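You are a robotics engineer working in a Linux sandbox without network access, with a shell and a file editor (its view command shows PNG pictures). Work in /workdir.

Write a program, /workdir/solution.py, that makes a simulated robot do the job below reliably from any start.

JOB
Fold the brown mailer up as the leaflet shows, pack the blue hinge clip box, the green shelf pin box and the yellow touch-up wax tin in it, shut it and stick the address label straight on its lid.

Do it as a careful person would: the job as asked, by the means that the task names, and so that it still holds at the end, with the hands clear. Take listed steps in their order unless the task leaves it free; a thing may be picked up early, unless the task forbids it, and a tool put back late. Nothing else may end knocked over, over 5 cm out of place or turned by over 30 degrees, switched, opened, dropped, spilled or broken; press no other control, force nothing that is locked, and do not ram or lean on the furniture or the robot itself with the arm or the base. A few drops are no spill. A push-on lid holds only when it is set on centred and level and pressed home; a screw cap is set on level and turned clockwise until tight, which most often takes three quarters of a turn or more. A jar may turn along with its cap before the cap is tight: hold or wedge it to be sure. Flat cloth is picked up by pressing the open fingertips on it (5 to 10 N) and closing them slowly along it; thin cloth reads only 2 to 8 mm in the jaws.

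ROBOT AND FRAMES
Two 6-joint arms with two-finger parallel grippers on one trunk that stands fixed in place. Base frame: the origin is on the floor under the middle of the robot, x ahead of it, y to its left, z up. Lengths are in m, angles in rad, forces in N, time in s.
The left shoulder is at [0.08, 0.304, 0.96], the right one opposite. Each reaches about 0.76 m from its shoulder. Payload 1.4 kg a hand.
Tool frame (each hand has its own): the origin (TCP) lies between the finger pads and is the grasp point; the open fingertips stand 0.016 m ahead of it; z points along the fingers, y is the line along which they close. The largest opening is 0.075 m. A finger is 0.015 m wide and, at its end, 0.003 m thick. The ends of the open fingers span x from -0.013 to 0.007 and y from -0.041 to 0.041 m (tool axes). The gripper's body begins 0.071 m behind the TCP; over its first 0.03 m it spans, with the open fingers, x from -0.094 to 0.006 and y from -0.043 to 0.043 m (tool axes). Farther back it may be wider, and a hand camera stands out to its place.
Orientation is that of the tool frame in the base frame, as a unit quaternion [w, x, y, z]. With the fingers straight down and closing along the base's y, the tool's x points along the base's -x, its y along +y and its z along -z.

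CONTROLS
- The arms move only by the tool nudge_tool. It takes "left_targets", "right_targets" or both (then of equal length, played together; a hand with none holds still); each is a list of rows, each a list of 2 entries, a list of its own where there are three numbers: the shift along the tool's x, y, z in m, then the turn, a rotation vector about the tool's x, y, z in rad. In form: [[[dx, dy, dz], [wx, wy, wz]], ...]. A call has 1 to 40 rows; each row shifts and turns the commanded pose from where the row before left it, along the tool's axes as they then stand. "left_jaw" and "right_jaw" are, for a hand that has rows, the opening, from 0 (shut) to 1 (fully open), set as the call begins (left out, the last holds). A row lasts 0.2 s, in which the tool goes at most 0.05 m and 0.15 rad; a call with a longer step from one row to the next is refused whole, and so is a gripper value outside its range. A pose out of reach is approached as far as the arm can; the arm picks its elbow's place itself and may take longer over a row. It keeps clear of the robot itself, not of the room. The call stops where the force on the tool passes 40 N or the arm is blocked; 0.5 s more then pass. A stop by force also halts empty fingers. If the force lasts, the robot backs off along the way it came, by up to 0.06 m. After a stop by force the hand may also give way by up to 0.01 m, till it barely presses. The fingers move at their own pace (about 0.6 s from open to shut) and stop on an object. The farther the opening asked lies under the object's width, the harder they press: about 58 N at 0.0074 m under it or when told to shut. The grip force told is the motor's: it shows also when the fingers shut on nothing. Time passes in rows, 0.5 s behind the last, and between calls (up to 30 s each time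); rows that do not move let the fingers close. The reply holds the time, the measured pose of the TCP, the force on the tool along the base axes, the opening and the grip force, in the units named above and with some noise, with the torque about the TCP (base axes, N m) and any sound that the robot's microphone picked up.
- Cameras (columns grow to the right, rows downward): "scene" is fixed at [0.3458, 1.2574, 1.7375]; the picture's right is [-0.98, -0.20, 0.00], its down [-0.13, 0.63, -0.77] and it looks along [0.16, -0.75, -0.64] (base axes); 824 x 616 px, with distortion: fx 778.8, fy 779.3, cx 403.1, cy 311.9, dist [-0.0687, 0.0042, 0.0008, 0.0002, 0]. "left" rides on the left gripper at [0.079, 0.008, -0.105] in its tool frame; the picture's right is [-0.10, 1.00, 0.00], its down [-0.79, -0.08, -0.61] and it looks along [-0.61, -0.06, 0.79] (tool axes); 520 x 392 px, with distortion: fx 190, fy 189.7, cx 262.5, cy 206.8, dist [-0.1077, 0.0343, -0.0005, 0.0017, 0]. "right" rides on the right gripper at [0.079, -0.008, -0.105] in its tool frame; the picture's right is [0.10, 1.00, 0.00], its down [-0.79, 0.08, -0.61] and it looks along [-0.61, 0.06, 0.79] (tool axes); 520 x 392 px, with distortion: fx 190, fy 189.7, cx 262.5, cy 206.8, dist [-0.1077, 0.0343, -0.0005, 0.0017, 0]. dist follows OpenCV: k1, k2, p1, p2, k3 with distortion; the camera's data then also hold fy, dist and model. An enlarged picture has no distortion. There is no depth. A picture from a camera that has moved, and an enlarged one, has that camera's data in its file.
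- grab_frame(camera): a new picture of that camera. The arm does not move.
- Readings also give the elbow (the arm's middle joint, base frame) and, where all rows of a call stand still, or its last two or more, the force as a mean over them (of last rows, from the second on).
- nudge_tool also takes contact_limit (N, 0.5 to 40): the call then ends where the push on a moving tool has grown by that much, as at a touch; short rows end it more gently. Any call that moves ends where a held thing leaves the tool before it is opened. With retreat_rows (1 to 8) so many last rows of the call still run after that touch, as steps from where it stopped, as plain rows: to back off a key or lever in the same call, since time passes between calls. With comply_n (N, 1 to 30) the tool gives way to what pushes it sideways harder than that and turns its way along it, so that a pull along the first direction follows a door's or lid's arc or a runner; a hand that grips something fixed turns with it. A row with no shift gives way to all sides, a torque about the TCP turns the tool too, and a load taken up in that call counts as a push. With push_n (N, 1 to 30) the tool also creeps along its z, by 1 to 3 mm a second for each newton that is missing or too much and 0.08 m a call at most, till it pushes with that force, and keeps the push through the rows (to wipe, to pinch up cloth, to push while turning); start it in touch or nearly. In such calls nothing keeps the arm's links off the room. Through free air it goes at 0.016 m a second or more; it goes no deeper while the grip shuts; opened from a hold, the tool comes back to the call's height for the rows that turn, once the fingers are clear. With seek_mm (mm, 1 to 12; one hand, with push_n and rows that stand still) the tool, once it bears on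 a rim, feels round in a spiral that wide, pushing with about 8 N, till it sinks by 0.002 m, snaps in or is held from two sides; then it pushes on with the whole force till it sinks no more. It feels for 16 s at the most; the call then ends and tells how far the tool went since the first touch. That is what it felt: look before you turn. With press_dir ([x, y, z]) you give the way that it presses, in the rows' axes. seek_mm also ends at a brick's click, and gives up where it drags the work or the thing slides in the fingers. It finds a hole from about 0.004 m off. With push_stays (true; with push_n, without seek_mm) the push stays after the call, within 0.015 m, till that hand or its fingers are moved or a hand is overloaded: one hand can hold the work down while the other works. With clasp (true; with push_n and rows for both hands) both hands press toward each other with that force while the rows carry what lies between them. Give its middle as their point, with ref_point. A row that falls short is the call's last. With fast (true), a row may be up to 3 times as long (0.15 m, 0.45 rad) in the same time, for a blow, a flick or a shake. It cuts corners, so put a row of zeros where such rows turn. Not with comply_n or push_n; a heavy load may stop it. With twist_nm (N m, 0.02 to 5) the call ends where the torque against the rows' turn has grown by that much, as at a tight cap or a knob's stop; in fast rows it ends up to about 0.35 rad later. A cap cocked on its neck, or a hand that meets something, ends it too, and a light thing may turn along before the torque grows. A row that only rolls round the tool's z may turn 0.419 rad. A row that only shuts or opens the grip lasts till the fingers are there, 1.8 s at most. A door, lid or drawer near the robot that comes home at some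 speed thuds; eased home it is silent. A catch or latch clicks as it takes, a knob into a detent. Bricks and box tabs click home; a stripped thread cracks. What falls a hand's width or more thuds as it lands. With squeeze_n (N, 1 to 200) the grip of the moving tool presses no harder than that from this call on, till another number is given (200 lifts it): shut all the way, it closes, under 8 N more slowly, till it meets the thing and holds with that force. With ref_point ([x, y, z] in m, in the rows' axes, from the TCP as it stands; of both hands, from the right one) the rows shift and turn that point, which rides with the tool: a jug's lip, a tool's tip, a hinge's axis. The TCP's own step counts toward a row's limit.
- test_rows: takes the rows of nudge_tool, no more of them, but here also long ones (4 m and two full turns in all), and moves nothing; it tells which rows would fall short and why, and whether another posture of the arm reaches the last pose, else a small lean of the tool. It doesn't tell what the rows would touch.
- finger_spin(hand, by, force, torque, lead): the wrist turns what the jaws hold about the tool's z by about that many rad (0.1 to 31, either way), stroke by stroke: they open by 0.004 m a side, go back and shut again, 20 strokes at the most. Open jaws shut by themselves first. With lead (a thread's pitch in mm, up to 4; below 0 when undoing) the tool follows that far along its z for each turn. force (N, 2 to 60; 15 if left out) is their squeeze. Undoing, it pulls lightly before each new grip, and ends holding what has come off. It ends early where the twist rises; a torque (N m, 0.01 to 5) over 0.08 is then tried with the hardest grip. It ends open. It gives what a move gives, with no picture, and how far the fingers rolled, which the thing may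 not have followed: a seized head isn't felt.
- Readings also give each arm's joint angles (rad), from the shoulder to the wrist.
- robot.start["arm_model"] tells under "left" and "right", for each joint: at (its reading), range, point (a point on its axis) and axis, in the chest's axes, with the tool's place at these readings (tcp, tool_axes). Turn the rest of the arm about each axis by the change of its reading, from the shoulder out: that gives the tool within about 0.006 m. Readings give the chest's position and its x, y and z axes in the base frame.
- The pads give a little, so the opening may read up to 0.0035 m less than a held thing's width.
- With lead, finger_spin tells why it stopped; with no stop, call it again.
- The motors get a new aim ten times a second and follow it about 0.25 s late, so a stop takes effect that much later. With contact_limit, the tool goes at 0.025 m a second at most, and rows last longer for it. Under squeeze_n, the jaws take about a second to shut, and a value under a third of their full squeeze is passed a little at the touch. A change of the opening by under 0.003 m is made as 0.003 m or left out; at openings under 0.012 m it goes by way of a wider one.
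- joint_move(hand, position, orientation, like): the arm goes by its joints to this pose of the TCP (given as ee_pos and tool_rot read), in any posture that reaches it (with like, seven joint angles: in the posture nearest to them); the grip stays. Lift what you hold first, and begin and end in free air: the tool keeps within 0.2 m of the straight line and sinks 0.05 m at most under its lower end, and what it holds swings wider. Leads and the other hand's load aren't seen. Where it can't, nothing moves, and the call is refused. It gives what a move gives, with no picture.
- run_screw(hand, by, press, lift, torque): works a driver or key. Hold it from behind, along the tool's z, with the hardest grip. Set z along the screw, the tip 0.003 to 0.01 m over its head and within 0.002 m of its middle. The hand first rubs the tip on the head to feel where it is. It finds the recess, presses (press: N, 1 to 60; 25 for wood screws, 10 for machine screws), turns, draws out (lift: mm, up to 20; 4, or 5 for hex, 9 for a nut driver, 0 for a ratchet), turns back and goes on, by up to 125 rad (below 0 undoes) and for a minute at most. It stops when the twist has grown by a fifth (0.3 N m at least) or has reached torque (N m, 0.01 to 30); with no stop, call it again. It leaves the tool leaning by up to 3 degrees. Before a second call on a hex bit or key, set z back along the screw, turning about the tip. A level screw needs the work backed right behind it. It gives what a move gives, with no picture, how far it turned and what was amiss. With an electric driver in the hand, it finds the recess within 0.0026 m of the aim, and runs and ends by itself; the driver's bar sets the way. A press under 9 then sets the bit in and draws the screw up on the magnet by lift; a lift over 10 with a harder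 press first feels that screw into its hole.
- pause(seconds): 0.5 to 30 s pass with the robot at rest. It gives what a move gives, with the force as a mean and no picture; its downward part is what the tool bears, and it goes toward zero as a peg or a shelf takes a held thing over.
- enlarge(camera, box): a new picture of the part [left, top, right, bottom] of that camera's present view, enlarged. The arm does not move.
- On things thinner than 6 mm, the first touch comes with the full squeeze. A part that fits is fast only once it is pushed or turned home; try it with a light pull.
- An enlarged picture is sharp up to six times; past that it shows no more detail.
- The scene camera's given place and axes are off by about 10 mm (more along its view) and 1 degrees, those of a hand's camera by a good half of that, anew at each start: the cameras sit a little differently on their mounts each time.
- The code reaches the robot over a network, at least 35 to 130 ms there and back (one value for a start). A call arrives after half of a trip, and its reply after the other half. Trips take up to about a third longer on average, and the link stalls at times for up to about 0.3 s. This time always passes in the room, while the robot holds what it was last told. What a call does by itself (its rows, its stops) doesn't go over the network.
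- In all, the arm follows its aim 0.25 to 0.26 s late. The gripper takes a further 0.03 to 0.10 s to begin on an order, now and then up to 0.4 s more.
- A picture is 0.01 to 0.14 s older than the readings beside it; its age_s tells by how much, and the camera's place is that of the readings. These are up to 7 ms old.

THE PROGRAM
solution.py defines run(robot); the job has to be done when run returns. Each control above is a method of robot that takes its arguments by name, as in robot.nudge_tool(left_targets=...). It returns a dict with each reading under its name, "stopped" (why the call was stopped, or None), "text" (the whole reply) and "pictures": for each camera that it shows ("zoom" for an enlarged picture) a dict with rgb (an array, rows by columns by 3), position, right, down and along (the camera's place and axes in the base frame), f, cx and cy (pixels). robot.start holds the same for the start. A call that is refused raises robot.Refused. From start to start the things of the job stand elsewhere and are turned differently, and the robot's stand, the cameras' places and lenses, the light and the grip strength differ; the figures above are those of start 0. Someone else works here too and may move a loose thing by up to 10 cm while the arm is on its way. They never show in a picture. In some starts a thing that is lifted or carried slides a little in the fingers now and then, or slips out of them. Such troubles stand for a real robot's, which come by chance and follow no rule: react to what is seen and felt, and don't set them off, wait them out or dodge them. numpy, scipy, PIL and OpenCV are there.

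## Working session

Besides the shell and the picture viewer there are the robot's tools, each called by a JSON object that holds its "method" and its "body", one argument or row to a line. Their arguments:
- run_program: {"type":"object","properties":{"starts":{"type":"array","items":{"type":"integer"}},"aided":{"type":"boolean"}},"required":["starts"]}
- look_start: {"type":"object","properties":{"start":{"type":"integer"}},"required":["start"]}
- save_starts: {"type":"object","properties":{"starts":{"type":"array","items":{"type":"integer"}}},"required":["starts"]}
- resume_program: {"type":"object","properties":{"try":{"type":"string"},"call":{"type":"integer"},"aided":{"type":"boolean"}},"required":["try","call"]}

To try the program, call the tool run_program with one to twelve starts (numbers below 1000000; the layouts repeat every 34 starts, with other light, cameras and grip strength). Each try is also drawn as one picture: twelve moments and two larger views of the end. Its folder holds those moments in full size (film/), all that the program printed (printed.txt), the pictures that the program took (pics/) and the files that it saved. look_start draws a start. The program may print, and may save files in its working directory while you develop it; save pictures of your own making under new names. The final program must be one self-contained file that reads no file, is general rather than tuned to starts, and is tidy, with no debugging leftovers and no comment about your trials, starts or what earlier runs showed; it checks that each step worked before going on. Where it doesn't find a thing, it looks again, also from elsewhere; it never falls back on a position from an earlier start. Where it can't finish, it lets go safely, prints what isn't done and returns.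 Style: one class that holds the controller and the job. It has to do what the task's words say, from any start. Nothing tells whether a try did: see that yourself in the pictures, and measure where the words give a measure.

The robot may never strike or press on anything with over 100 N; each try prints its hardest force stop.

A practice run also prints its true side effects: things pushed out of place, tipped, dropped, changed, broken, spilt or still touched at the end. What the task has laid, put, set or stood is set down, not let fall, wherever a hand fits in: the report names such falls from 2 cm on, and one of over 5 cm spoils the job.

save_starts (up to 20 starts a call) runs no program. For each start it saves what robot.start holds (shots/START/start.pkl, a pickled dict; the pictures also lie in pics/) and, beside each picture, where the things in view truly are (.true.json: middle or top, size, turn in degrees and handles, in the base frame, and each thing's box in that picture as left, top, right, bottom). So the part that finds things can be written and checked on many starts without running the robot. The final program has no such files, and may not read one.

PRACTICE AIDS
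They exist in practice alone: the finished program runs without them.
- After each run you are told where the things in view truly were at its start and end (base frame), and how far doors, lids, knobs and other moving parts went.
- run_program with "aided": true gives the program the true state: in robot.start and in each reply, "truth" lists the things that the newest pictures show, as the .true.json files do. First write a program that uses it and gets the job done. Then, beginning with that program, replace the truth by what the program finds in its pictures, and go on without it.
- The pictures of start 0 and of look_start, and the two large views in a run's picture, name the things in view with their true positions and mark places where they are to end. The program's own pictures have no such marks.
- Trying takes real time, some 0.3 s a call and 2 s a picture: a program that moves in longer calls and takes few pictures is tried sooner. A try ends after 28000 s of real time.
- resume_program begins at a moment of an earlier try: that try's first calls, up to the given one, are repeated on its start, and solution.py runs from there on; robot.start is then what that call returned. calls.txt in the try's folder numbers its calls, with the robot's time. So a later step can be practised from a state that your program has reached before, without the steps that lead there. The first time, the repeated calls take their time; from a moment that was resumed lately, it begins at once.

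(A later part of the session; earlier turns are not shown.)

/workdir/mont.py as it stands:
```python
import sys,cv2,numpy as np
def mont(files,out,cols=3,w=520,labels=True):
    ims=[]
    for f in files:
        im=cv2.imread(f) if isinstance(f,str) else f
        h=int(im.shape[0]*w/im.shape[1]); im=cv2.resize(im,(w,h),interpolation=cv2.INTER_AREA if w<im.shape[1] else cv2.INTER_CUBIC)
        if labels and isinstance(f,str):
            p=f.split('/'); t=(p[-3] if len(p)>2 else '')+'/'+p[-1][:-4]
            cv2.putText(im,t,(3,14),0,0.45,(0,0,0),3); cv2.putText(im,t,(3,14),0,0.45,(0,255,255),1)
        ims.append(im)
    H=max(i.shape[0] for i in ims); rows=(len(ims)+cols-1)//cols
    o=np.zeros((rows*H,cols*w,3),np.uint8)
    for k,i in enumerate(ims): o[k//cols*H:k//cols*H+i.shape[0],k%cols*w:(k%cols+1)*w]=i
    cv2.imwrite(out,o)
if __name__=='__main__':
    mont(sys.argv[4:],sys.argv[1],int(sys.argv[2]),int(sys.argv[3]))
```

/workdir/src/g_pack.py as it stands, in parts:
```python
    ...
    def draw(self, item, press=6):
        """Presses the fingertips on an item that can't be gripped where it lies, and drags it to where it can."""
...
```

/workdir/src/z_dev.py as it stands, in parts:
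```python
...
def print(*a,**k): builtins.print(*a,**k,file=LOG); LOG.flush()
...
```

View /workdir/v/a.png

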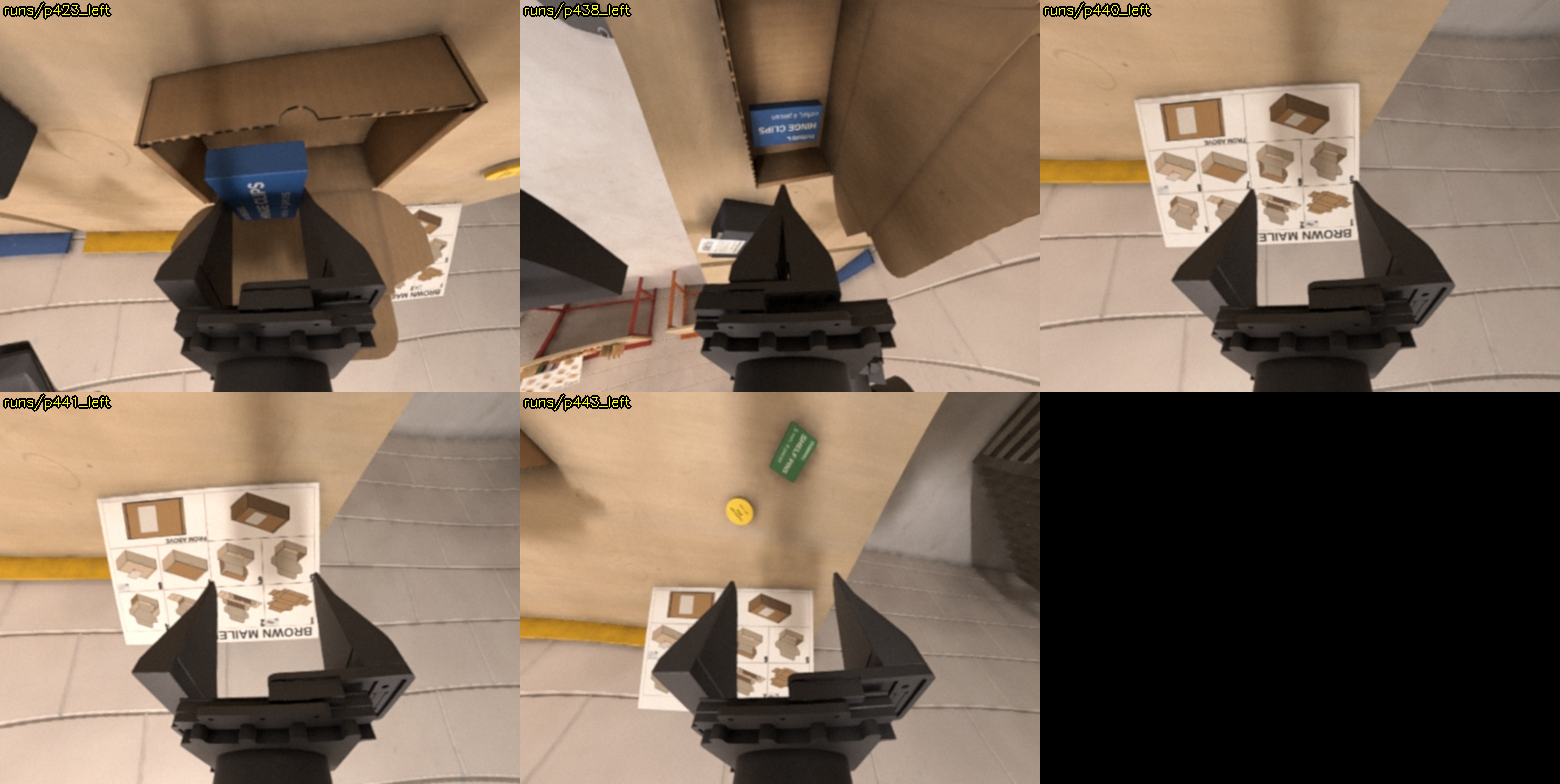

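```bash
cd /workdir
python3 clr.py; python3 mont.py v/a.png 2 780 start0/pics/000_scene.png shots/12/pics/000_scene.png runs/079_start12/film/$(ls runs/079_start12/film | sed -n 3p) runs/079_start12/film/$(ls runs/079_start12/film | sed -n 10p); ls runs/079_start12/film
```

```text
[[-148.     173.   ]
 [ -88.     118.   ]
 [  20.054  175.   ]
 [ -88.      88.   ]
 [   2.     178.   ]
 [-118.     118.   ]]
[[0.06  0.3   0.919]
 [0.08  0.296 0.96 ]
 [0.115 0.289 1.222]
 [0.357 0.24  1.269]
 [0.396 0.232 1.196]
 [0.358 0.24  1.16 ]]
[[ 0.     0.    -1.   ]
 [ 0.199  0.98   0.   ]
 [ 0.199  0.98   0.   ]
 [ 0.199  0.98   0.   ]
 [ 0.98  -0.199  0.002]
 [-0.003 -0.004  1.   ]]
[[-1.     0.002  0.003  0.314]
 [ 0.002  1.     0.004  0.24 ]
 [-0.003  0.005 -1.     1.029]
 [ 0.     0.     0.     1.   ]]
00_0s.png
01_40s.png
02_73s.png
03_112s.png
04_160s.png
05_238s.png
06_398s.png
07_552s.png
08_722s.png
09_846s.png
10_992s.png
11_1110s.png
```

View /workdir/v/a.png

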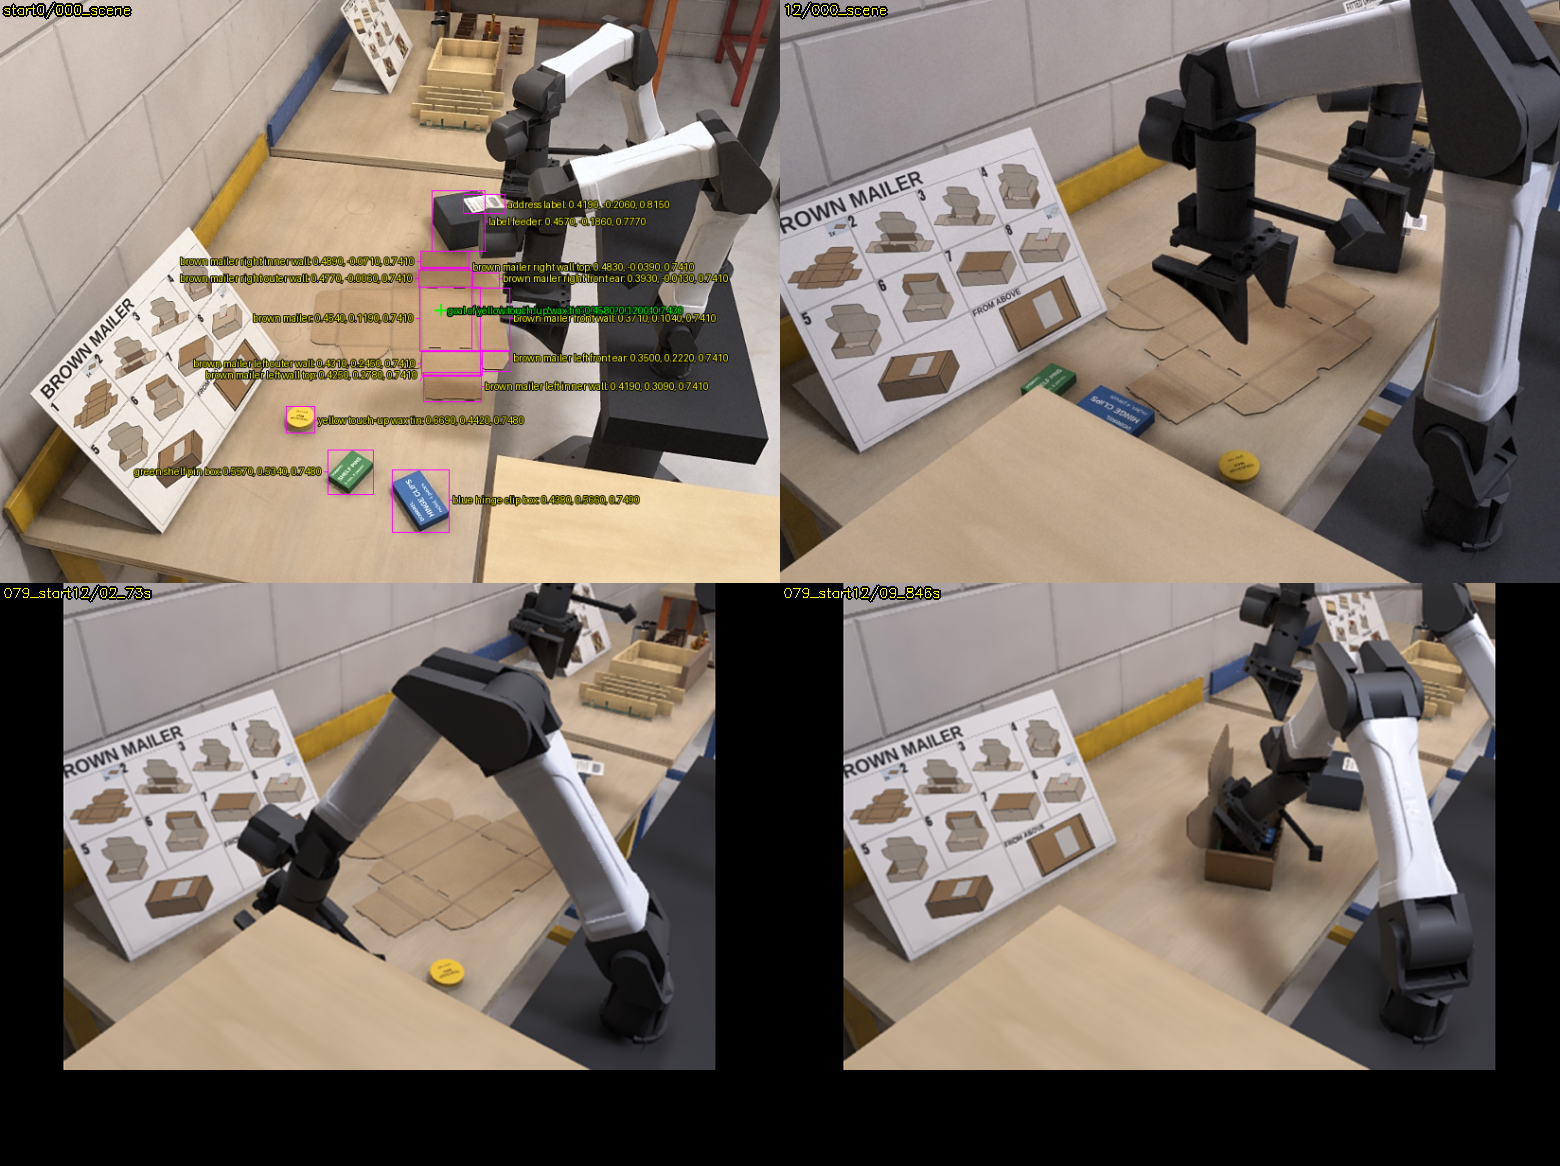

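```bash
cd /workdir; p(){ grep -B$3 -A1 "!! $2 " runs/079_start$1/log.txt | cut -c1-170; echo; }; p 1 156 4; p 2 147 3; p 2 176 2;  p 2 187 3; p 12 187 3; p 17 160 5; p 17 186 2; p 30 114 3; p 1 333 3; p 3 326 3; p 12 373 3; p 19 366 3; p 19 435 3
```

```text
146 rim [50.2  0.6] l tip[-127 -81 5] err[2 -1 0] F[6 0 -2] f19 rbe=-18 dbox[-4 6 1]
147 lifted [35.8 37.2] l tip[-112 -80 41] err[-2 -0 -0] F[3 -0 0] f18 lfe=45 dbox[-4 6 1]
148 left l tip[-135 -80 46] err[-0 -0 -1] F[-0 -0 2] f19 lfe=19 dbox[-4 6 1]
151 track 0.59 n248 fw:0 lfe:19 |  dbox[-4 6 1]
   !! 156 the right forearm leant on something, up to 9 N
165 dwelt l tip[-123 -63 20] err[-1 -6 -6] F[-2 -1 3] f18 bw=84 fw=98 lfe=-8 dbox[-3 5 2]

126 track 0.61 n276 bw:-0 lbe:13 |  dbox[-1 3 0]
140 dwelt l tip[-121 62 28] err[0 3 1] F[1 -0 -3] f18 bw=98 lbe=-11 lw=-48 lid=12 dbox[3 6 -2] tilt1
145 track 0.59 n251 bw:52 lbe:4 | bw=51 lbe=3 lw=-37 dbox[-0 2 -0]
   !! 147 the left forearm leant on something, up to 6 N
151 settled l tip[-70 24 33] err[0 7 1] F[0 -7 -5] f17 bw=142 lbe=-17 lw=-28 lid=-1 dbox[-0 2 -0]

168 left l tip[-133 -80 46] err[2 -0 1] F[-0 0 1] f20 lfe=19 dbox[-1 2 -0]
171 track 0.58 n250 fw:3 lfe:17 |  dbox[-1 2 -0]
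   !! 176 the right forearm leant on something, up to 4 N
185 dwelt l tip[-124 -63 18] err[-2 -7 -8] F[-2 -0 4] f20 bw=84 fw=98 lfe=-10 dbox[0 2 -0]

171 track 0.58 n250 fw:3 lfe:17 |  dbox[-1 2 -0]
   !! 176 the right forearm leant on something, up to 4 N
185 dwelt l tip[-124 -63 18] err[-2 -7 -8] F[-2 -0 4] f20 bw=84 fw=98 lfe=-10 dbox[0 2 -0]
   !! 187 stopped in row 1 (right hand): the force on the tool passed its limit at 40 N (the readings are from after the stop); the commanded pose is now the measured one
192 track 0.64 n275 fw:57 lfe:2 | fw=57 lfe=4 dbox[0 2 -0]

179 dwelt l tip[-122 -66 19] err[-0 -9 -7] F[-3 0 4] f18 bw=84 fw=99 lfe=-9 dbox[1 6 1]
184 track 0.59 n261 fw:58 lfe:3 | fw=58 lfe=2 dbox[1 7 -0]
186 behind l tip[-49 -103 38] err[1 -1 1] F[1 2 -2] f19 lfe=6 dbox[1 7 -0]
   !! 187 stopped in row 21 (right hand): the force on the tool passed its limit at 40 N (the readings are from after the stop); the commanded pose is now the measured on
191 settled l tip[-45 -24 28] err[5 -6 -2] F[2 4 -1] f19 bw=82 fw=101 lfe=0 dbox[6 36 -7]

139 dwelt l tip[-120 57 24] err[2 -1 -2] F[-1 0 1] f17 lbe=29 dbox[-1 10 -1]
144 track 0.61 n275 bw:-0 lbe:17 | lbe=22 dbox[-4 8 1]
153 dwelt l tip[-120 62 29] err[2 3 3] F[1 -0 -3] f16 bw=98 lbe=-10 lw=-52 lid=12 dbox[-1 11 -1] tilt1
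158 track 0.59 n259 bw:51 lbe:7 | bw=52 lbe=8 lw=-28 dbox[-4 7 0]
   IK 160 left [0.005 0.024] [-0.04 1.22 0.73 1.54 0.67 -1.31]
   !! 160 the left forearm leant on something, up to 43 N | stopped in row 3 (left hand): the arm was blocked (forearm on something outside); the commanded pose is now th
166 dwelt l tip[-125 66 35] err[-3 8 8] F[1 -1 -1] f19 bw=65 lbe=32 dbox[-4 7 0]

179 dwelt l tip[-124 57 24] err[-2 -2 -2] F[1 0 -2] f19 bw=96 lbe=-11 lw=-46 lid=-1 dbox[-3 5 -0]
184 track 0.59 n270 bw:51 lbe:2 | bw=51 lbe=3 lw=-28 dbox[-4 6 0]
   !! 186 the left forearm leant on something, up to 9 N
190 settled l tip[-65 17 36] err[5 -1 5] F[-0 -7 -6] f19 bw=144 lbe=-22 lw=-36 lid=-4 dbox[-4 6 0]

109 track 0.57 n255 bw:53 lbe:6 | bw=52 lbe=8 lw=-8 dbox[-7 -1 1]
   IK 111 left [0.020 0.100] [0.11 1.43 0.35 1.54 0.64 -1.16]
   IK 112 left [0.009 0.064] [0.14 1.47 0.35 1.54 0.64 -1.10]
   !! 114 stopped in row 8 (left hand): the arm was blocked; the commanded pose is now the measured one
118 dwelt l tip[-123 70 38] err[-1 12 11] F[3 -0 -9] f19 bw=99 lbe=-8 lw=-20 row=2 dbox[-3 5 -1] tilt1

328 rim [60.3  0.2] l tip[-203 1 5] err[-0 1 0] F[9 -0 -3] f19  dbox[-2 5 -0]
329 lifted [18.8 50.7] l tip[-161 2 55] err[9 2 -2] F[4 -0 -1] f18 liw=36 low=4 lwt=30 dbox[-2 5 -0]
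330 left l tip[-208 0 63] err[0 0 1] F[-0 -0 0] f20 liw=15 low=0 lwt=11 dbox[-2 5 -0]
   !! 333 stopped in row 10 (left hand): the force on the tool passed its limit at 55 N (the readings are from after the stop); the commanded pose is now the measured one
334 around l tip[-230 -19 24] err[-0 0 -0] F[0 0 -0] f20  dbox[-2 5 -0]

323 palm 14 l tip[-88 31 26] err[11 5 13] F[-9 2 -17] f23  dbox[-8 1 2]
324 palm 19 l tip[-88 32 24] err[11 6 11] F[-9 2 -20] f25  dbox[-8 1 2]
325 palm 22 l tip[-87 32 23] err[12 6 10] F[-10 1 -21] f26 liw=77 dbox[-8 1 2]
   !! 326 stopped in row 2 (left hand): the force on the tool passed its limit at 57 N (the readings are from after the stop); the commanded pose is now the measured one
332 recog 0.69 n182 low:52 lwt:51 liw:47 | lbe=86 liw=44 low=61 lwt=59 dbox[-6 -1 1]

370 palm 14 l tip[-85 25 21] err[14 -1 8] F[-8 3 -16] f23  dbox[5 9 1]
371 palm 19 l tip[-86 24 16] err[13 -2 3] F[-9 3 -17] f23 liw=78 dbox[5 9 1]
372 palm 22 l tip[-85 24 15] err[14 -2 2] F[-9 3 -19] f25  dbox[5 9 1]
   !! 373 stopped in row 2 (left hand): the force on the tool passed its limit at 49 N (the readings are from after the stop); the commanded pose is now the measured one
379 recog 0.56 n238 low:73 lwt:81 liw:101 | lbe=88 liw=45 low=73 lwt=50 dbox[28 7 2]

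363 palm 8 r tip[77 22 49] err[-22 -4 36] F[7 5 -14] f22 rwt=40 dbox[8 20 -0]
364 palm 14 r tip[77 21 43] err[-22 -5 30] F[7 5 -18] f27 riw=112 rwt=44 dbox[8 20 -0]
365 palm 19 r tip[75 23 37] err[-24 -3 24] F[8 5 -22] f28 rwt=47 dbox[8 20 -0]
   !! 366 stopped in row 3 (right hand): the arm was blocked; the commanded pose is now the measured one
372 recog 0.58 n169 row:44 rwt:47 riw:45 | bw=79 rbe=78 riw=68 row=86 rwt=28 dbox[18 16 -2]

430 rim [60.3  1. ] l tip[-203 1 5] err[-0 1 1] F[8 -0 -2] f19  dbox[16 10 -2]
431 lifted [29.5 53.7] l tip[-172 2 58] err[-1 2 -0] F[6 0 -3] f20 liw=46 lwt=17 dbox[16 10 -2]
432 left l tip[-209 1 64] err[-1 1 1] F[1 0 -3] f21 liw=20 lwt=4 dbox[16 10 -2]
   !! 435 stopped in row 11 (left hand): the force on the tool passed its limit at 40 N (the readings are from after the stop); the commanded pose is now the measured one
436 around l tip[-206 -18 27] err[-0 -0 -0] F[-0 -0 0] f19  dbox[16 11 -2]
```

```bash
cd /workdir; for s in 1 2 3 12 17 19 30; do echo "=== $s"; sed -n '/== ears/,/== sides/p' runs/079_start$s/log.txt | grep -E 'recog|click|palm|seat|stopped|==' | sed -E 's/ (tip|err|F)\[[^]]*\]//g; s/dbox.*//; s/\| *$//' | cut -c1-90 | tr '\n' ';' | sed -E 's/ +/ /g; s/[0-9]+ (palm|seat) ([0-9]+) [lr] f[0-9]+/\1\2/g; s/!! [0-9]+ //g'; echo; done
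```

```text
=== 1
== ears call 254 t=475;273 recog 0.64 n217 row:50 rwt:6 riw:10 | riw=14 row=47 rwt=6 ;palm8 ;palm14 riw=114 rwt=66 ;palm19 riw=111 rwt=69 ;palm22 riw=109 rwt=71 ;289 recog 0.66 n186 row:49 rwt:52 riw:49 | riw=68 row=58 rwt=39 ;palm8 riw=110 rwt=70 ;palm14 riw=108 rwt=72 ;palm19 fw=83 riw=102 rwt=78 ; heard: click, click;palm22 bw=86 fw=86 riw=90 rwt=90 ;305 recog 0.64 n213 row:89 rwt:80 riw:100 | bw=88 fw=88 ;== rside call 322 t=593; stopped in row 10 (left hand): the force on the tool passed its limit at 55 N (t;343 recog 0.67 n221 low:38 lwt:10 liw:20 | liw=13 low=42 lwt=11 ;palm8 ;palm14 ;palm19 ;palm22 liw=91 ;359 recog 0.68 n178 low:50 lwt:54 liw:48 | lbe=87 liw=53 low=54 lwt=53 ; heard: click, click;371 recog 0.69 n203 low:89 lwt:81 liw:100 ;== sides call 378 t=688;
=== 2
== ears call 291 t=508;310 recog 0.63 n227 row:51 rwt:1 riw:4 | riw=5 row=52 rwt=4 ;palm8 riw=109 rwt=71 ; heard: click, click;palm14 riw=100 rwt=80 ;324 recog 0.65 n204 row:89 rwt:81 riw:100 | bw=88 riw=99 ;== rside call 341 t=597;360 recog 0.68 n238 low:44 lwt:8 liw:17 | liw=3 low=48 lwt=16 ; heard: click, click;palm8 liw=93 lwt=88 ;373 recog 0.67 n200 low:89 lwt:80 liw:100 | liw=91 ;== sides call 379 t=665;
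=== 3
== ears call 244 t=442;263 recog 0.69 n250 row:45 rwt:7 riw:16 | riw=14 row=48 rwt=4 ;palm8 riw=100 rwt=80 ; heard: click, click;palm14 bw=87 fw=87 riw=96 rwt=85 ;277 recog 0.67 n230 row:91 rwt:80 riw:100 | riw=94 ;== rside call 294 t=530;313 recog 0.63 n238 low:46 lwt:6 liw:15 | liw=12 low=49 lwt=2 ;palm8 ;palm14 ;palm19 ;palm22 liw=77 ; stopped in row 2 (left hand): the force on the tool passed its limit at 57 N (th;332 recog 0.69 n182 low:52 lwt:51 liw:47 | lbe=86 liw=44 low=61 lwt=59 ; heard: click, click;344 recog 0.69 n214 low:89 lwt:81 liw:100 | liw=97 ;== sides call 351 t=624;
=== 12
== ears call 290 t=538;309 recog 0.69 n242 row:48 rwt:5 riw:10 | riw=11 row=48 rwt=4 ;palm8 riw=109 rwt=71 ;palm14 riw=105 rwt=75 ; heard: click, click;palm19 riw=100 rwt=80 ;324 recog 0.66 n215 row:90 rwt:79 riw:100 | bw=88 fw=88 riw=90 rwt=89 ;== rside call 341 t=629;360 recog 0.57 n199 low:49 lwt:5 liw:13 | liw=12 low=49 lwt=3 ;palm8 ;palm14 ;palm19 liw=78 ;palm22 ; stopped in row 2 (left hand): the force on the tool passed its limit at 49 N (th;379 recog 0.56 n238 low:73 lwt:81 liw:101 | lbe=88 liw=45 low=73 lwt=50 ;palm8 ;palm14 ;palm19 ;palm22 ;400 recog 0.66 n175 low:48 lwt:54 liw:48 | lbe=88 liw=62 low=52 lwt=50 ; heard: click, click;417 recog 0.68 n218 low:87 lwt:82 liw:99 ;== sides call 424 t=773;
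=== 17
== ears call 325 t=594;344 recog 0.62 n225 row:36 rwt:3 riw:12 | riw=11 row=48 rwt=3 ;palm8 riw=103 rwt=77 ; heard: click, click;palm14 bw=87 riw=99 rwt=81 ;358 recog 0.66 n194 row:89 rwt:80 riw:100 | riw=98 ;== rside call 375 t=681; stopped in row 9 (left hand): the force on the tool passed its limit at 40 N (th;396 recog 0.63 n184 low:53 lwt:4 liw:9 | liw=3 low=48 lwt=13 ;palm8 ;palm14 low=89 ;palm19 ;palm22 liw=73 ;412 recog 0.70 n162 low:52 lwt:52 liw:47 | lbe=88 liw=42 low=55 lwt=60 ; heard: click, click;424 recog 0.73 n196 low:89 lwt:80 liw:100 | liw=97 ;== sides call 431 t=776;
=== 19
== ears call 335 t=633;354 recog 0.55 n232 row:50 rwt:1 riw:5 | rbe=72 riw=4 row=51 rwt=4 ;palm8 rwt=40 ;palm14 riw=112 rwt=44 ;palm19 rwt=47 ; stopped in row 3 (right hand): the arm was blocked; the commanded pose is now th;372 recog 0.58 n169 row:44 rwt:47 riw:45 | bw=79 rbe=78 riw=68 row=86 rwt=28 ;palm8 riw=120 rwt=52 ;palm14 riw=117 rwt=56 ;palm19 riw=114 rwt=60 ;palm22 bw=81 riw=109 rwt=64 ;388 recog 0.53 n209 row:58 rwt:52 riw:47 | rbe=80 riw=72 row=76 rwt=37 ;palm8 riw=118 rwt=62 ;palm14 riw=113 rwt=67 ;palm19 riw=108 rwt=72 ; heard: click, click | stopped in row 3 (right hand): the arm was blocked (hand o;406 recog 0.60 n208 row:88 rwt:81 riw:100 | bw=88 riw=102 rwt=77 ;== rside call 424 t=787; stopped in row 11 (left hand): the force on the tool passed its limit at 40 N (t;445 recog 0.65 n211 low:43 lwt:8 liw:17 | liw=15 low=47 lwt=4 ;palm8 ;palm14 ;palm19 ;palm22 ;461 recog 0.68 n199 low:49 lwt:54 liw:50 | liw=58 ; heard: click, click;473 recog 0.67 n207 low:89 lwt:81 liw:100 | fw=89 liw=98 ;== sides call 480 t=885;
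=== 30
== ears call 273 t=530;292 recog 0.66 n198 row:50 rwt:3 riw:9 | riw=12 row=49 rwt=2 ;palm8 riw=102 rwt=79 ; heard: click, click;palm14 riw=98 rwt=82 ;306 recog 0.69 n217 row:91 rwt:80 riw:100 | bw=88 fw=88 riw=90 rwt=90 ;== rside call 323 t=618;342 recog 0.62 n200 low:50 lwt:6 liw:10 | liw=14 low=48 lwt=4 ;palm8 ;palm14 ;palm19 ;palm22 liw=72 low=89 ;358 recog 0.67 n179 low:51 lwt:52 liw:47 | lbe=86 lfe=88 liw=41 low=56 lwt=59 ;palm8 ;palm14 ;palm19 ;palm22 ;374 recog 0.70 n210 low:89 lwt:82 liw:99 ;seat3 ;seat12 ;385 recog 0.68 n274 low:55 lwt:79 liw:100 ; heard: click, click;399 recog 0.69 n202 low:88 lwt:83 liw:99 ;== sides call 405 t=764;
```

```bash
cd /workdir; grep '!!' runs/079_start19/log.txt | sed -n 2,4p | cut -c1-300; cat t9.py t11.py | head -60; python3 - <<'E'
import re
s=open('/workdir/clr.py').read()
print(s.count('cam='))
E
head -c 1500 runs/079_start19/calls.txt
```

```text
   !! 366 stopped in row 3 (right hand): the arm was blocked; the commanded pose is now the measured one
   !! 400 heard: click, click | stopped in row 3 (right hand): the arm was blocked (hand on something outside); the commanded pose is now the measured one
   !! 435 stopped in row 11 (left hand): the force on the tool passed its limit at 40 N (the readings are from after the stop); the commanded pose is now the measured one
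exec(open('/workdir/fp.py').read().split("if __name__=='__main__':")[0])
import json,sys
def truth(i):
    T={}
    for f in glob.glob(f'/workdir/shots/{i}/pics/*.true.json'):
        t=json.load(open(f)); t=t if isinstance(t,list) else t.get('things',t); T.update({x['name']:x for x in t})
    return T
def P(t,add=0): return on_bench(*t['centre'][:2],t['yaw']+add)
for i in map(int,sys.argv[1:] or range(34)):
    T=truth(i); b=P(T['brown mailer']); j=FP(b[0,3],b[1,3],heading_of(b)); j.label=pose(turn_z(T['address label']['yaw']),T['address label']['centre'])
    j.places={it.name:P(T[it.name],90*(it.colour=='green')) for it in ITEMS}; j.wood=(PLAN[...,1]<max(0.62,max(p[1,3] for p in j.places.values())+0.07))&(PLAN[...,0]>b[0,3]-0.12)
    j.plan=pl=plan_places(b,j.label,-88 if j.label_camera()>0 else -70); o=''
    for _ in range(6):
        bl=[it for it in ITEMS if j.in_the_way(it)]
        if not bl: break
        it=max(bl,key=lambda it:j.places[it.name][1,3]); c=j.grip_choices(it,(25,35,12,45,0))
        if not c: j.draw(it); o+=f' draw {it.colour} {fm(j.places[it.name][:2,3]*100)}'; continue
        j.places[it.name]=j.free_place(it,c[0][1]); o+=f' {it.colour[0]}{c[0][1]}'
    else: o+=' NOROOM'
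    j.box=pl.rest; j.angles['back wall']=88; o+=' |'
    for it in ITEMS:
        if not j.grip_choices(it,it.tilts):
            c=j.grip_choices(it,(25,35,12,45,0))
            if not c: j.draw(it); o+=f' draw {it.colour} {fm(j.places[it.name][:2,3]*100)}'; c=j.grip_choices(it,ASIDE_TILTS)
            if not j.grip_choices(it,it.tilts):
                j.places[it.name]=j.free_place(it,c[0][1]); o+=f' {it.colour[0]}{c[0][1]}'+('' if j.grip_choices(it,it.tilts) else 'BAD')
        j.places[it.name]=j.box
    o+=' |'
    for op,M in (('back',pl.walls),('front',pl.walls),('lears',pl.walls),('rears',pl.ears),('rside',pl.right),('lside',pl.rest),('shut',pl.rest)):
        D=do(op,M[0,3],M[1,3],heading_of(M)); bad={k:v for k,v in D.bad.items() if v<-0.002 and not(k[1:]=='lean' and v>-0.008)}
        if bad: o+=f' {op}:'+','.join(f'{k}{v*1e3:.0f}' for k,v in bad.items())
    print(i,f'y{pl.walls[1,3]*100:.0f},{pl.ears[1,3]*100:.0f},{pl.right[1,3]*100:.0f},{pl.rest[1,3]*100:.0f} c{j.label_camera()}',o,flush=True)
exec(open('dry.py').read())
import json
def truth(s):
    th={}
    for f in glob.glob(f'/workdir/shots/{s%34}/pics/*.true.json'):
        for t in json.load(open(f))['things']: th[t['name']]=t
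    return th
o=[]
for s in range(34):
    t=truth(s)['address label']; j=Dry(); j.label=pose(turn_z(t['yaw']),t['centre']); g=j.label_grip()
    if g!=(1,0,50): o.append(f"{s}:{g} {min(j.leeway('right', j.label @ tip_at([0, y, z], label_attitude(*g))) for y, z in ((-0.07, 0.09), (-0.055, 0), (-0.026, 0.004), (-0.01, 0.07))):.2f}")
print(' | '.join(o))
for a in ({'back wall':52},):
    D=Dry(0.415,0.0,-87,a,quiet=True); D.put('left',D.lookout('left')); D.put('right',D.pressing('right',*WALL_HOLDS['front wall'][:2],*WALL_HOLDS['front wall'][2])[-1],0)
D=Dry(0.44,0.0,-88,{'back wall':88,'front wall':88,'left inner wall':20},quiet=True); D.put('left',D.spot('left',0.225,0,0.1,0,13,0)); D.put('right',D.lookout('right'))
for jaw in (0.7,1): D.raise_side('left',jaw)
1
1 3.3 s joint_move
2 4.1 s joint_move
3 6.1 s nudge_tool
4 6.2 s grab_frame
5 6.4 s grab_frame
6 9.8 s nudge_tool
7 9.9 s grab_frame
8 10.1 s grab_frame
9 12.7 s nudge_tool
10 12.8 s grab_frame
11 13.0 s grab_frame
12 16.4 s nudge_tool
13 16.5 s grab_frame
14 16.7 s grab_frame
15 20.1 s nudge_tool
16 20.2 s grab_frame
17 20.4 s grab_frame
18 23.8 s nudge_tool
19 23.9 s grab_frame
20 24.1 s grab_frame
21 28.0 s nudge_tool
22 28.1 s grab_frame
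23 28.4 s grab_frame
24 31.8 s nudge_tool
25 31.9 s grab_frame
26 34.2 s nudge_tool
27 34.3 s grab_frame
28 36.1 s nudge_tool
29 36.2 s grab_frame
30 38.9 s nudge_tool
31 39.0 s grab_frame
32 40.5 s nudge_tool
33 40.6 s grab_frame
34 42.0 s nudge_tool
35 43.2 s nudge_tool
36 47.2 s nudge_tool
37 48.2 s nudge_tool
38 49.7 s nudge_tool
39 51.1 s nudge_tool
40 52.7 s nudge_tool
41 53.9 s nudge_tool
42 54.0 s grab_frame
43 55.0 s nudge_tool
44 57.0 s nudge_tool
45 57.1 s grab_frame
46 58.6 s nudge_tool
47 58.7 s grab_frame
48 60.0 s nudge_tool
49 61.0 s nudge_tool
50 62.0 s nudge_tool
51 63.2 s nudge_tool
52 66.5 s nudge_tool
53 67.5 s nudge_tool
54 69.7 s nudge_tool
55 71.1 s nudge_tool
56 72.7 s nudge_tool
57 74.0 s nudge_tool
58 74.1 s grab_frame
59 77.8 s nudge_tool
60 77.9 s grab_frame
61 78.0 s grab_frame
62 80.9 s nudge_tool
63 83.7 s nudge_tool
64 84.7 s nudge_tool
65 85.7 s nudge_tool
66 88.0 s nudge_tool
67 88.1 s grab_frame
68 88.2 s grab_frame
69 89.9 s nudge_tool
70 92.8 s nudge_tool
71 93.8 s nudge_tool
72 94.8 s nudge_tool
73 9
```

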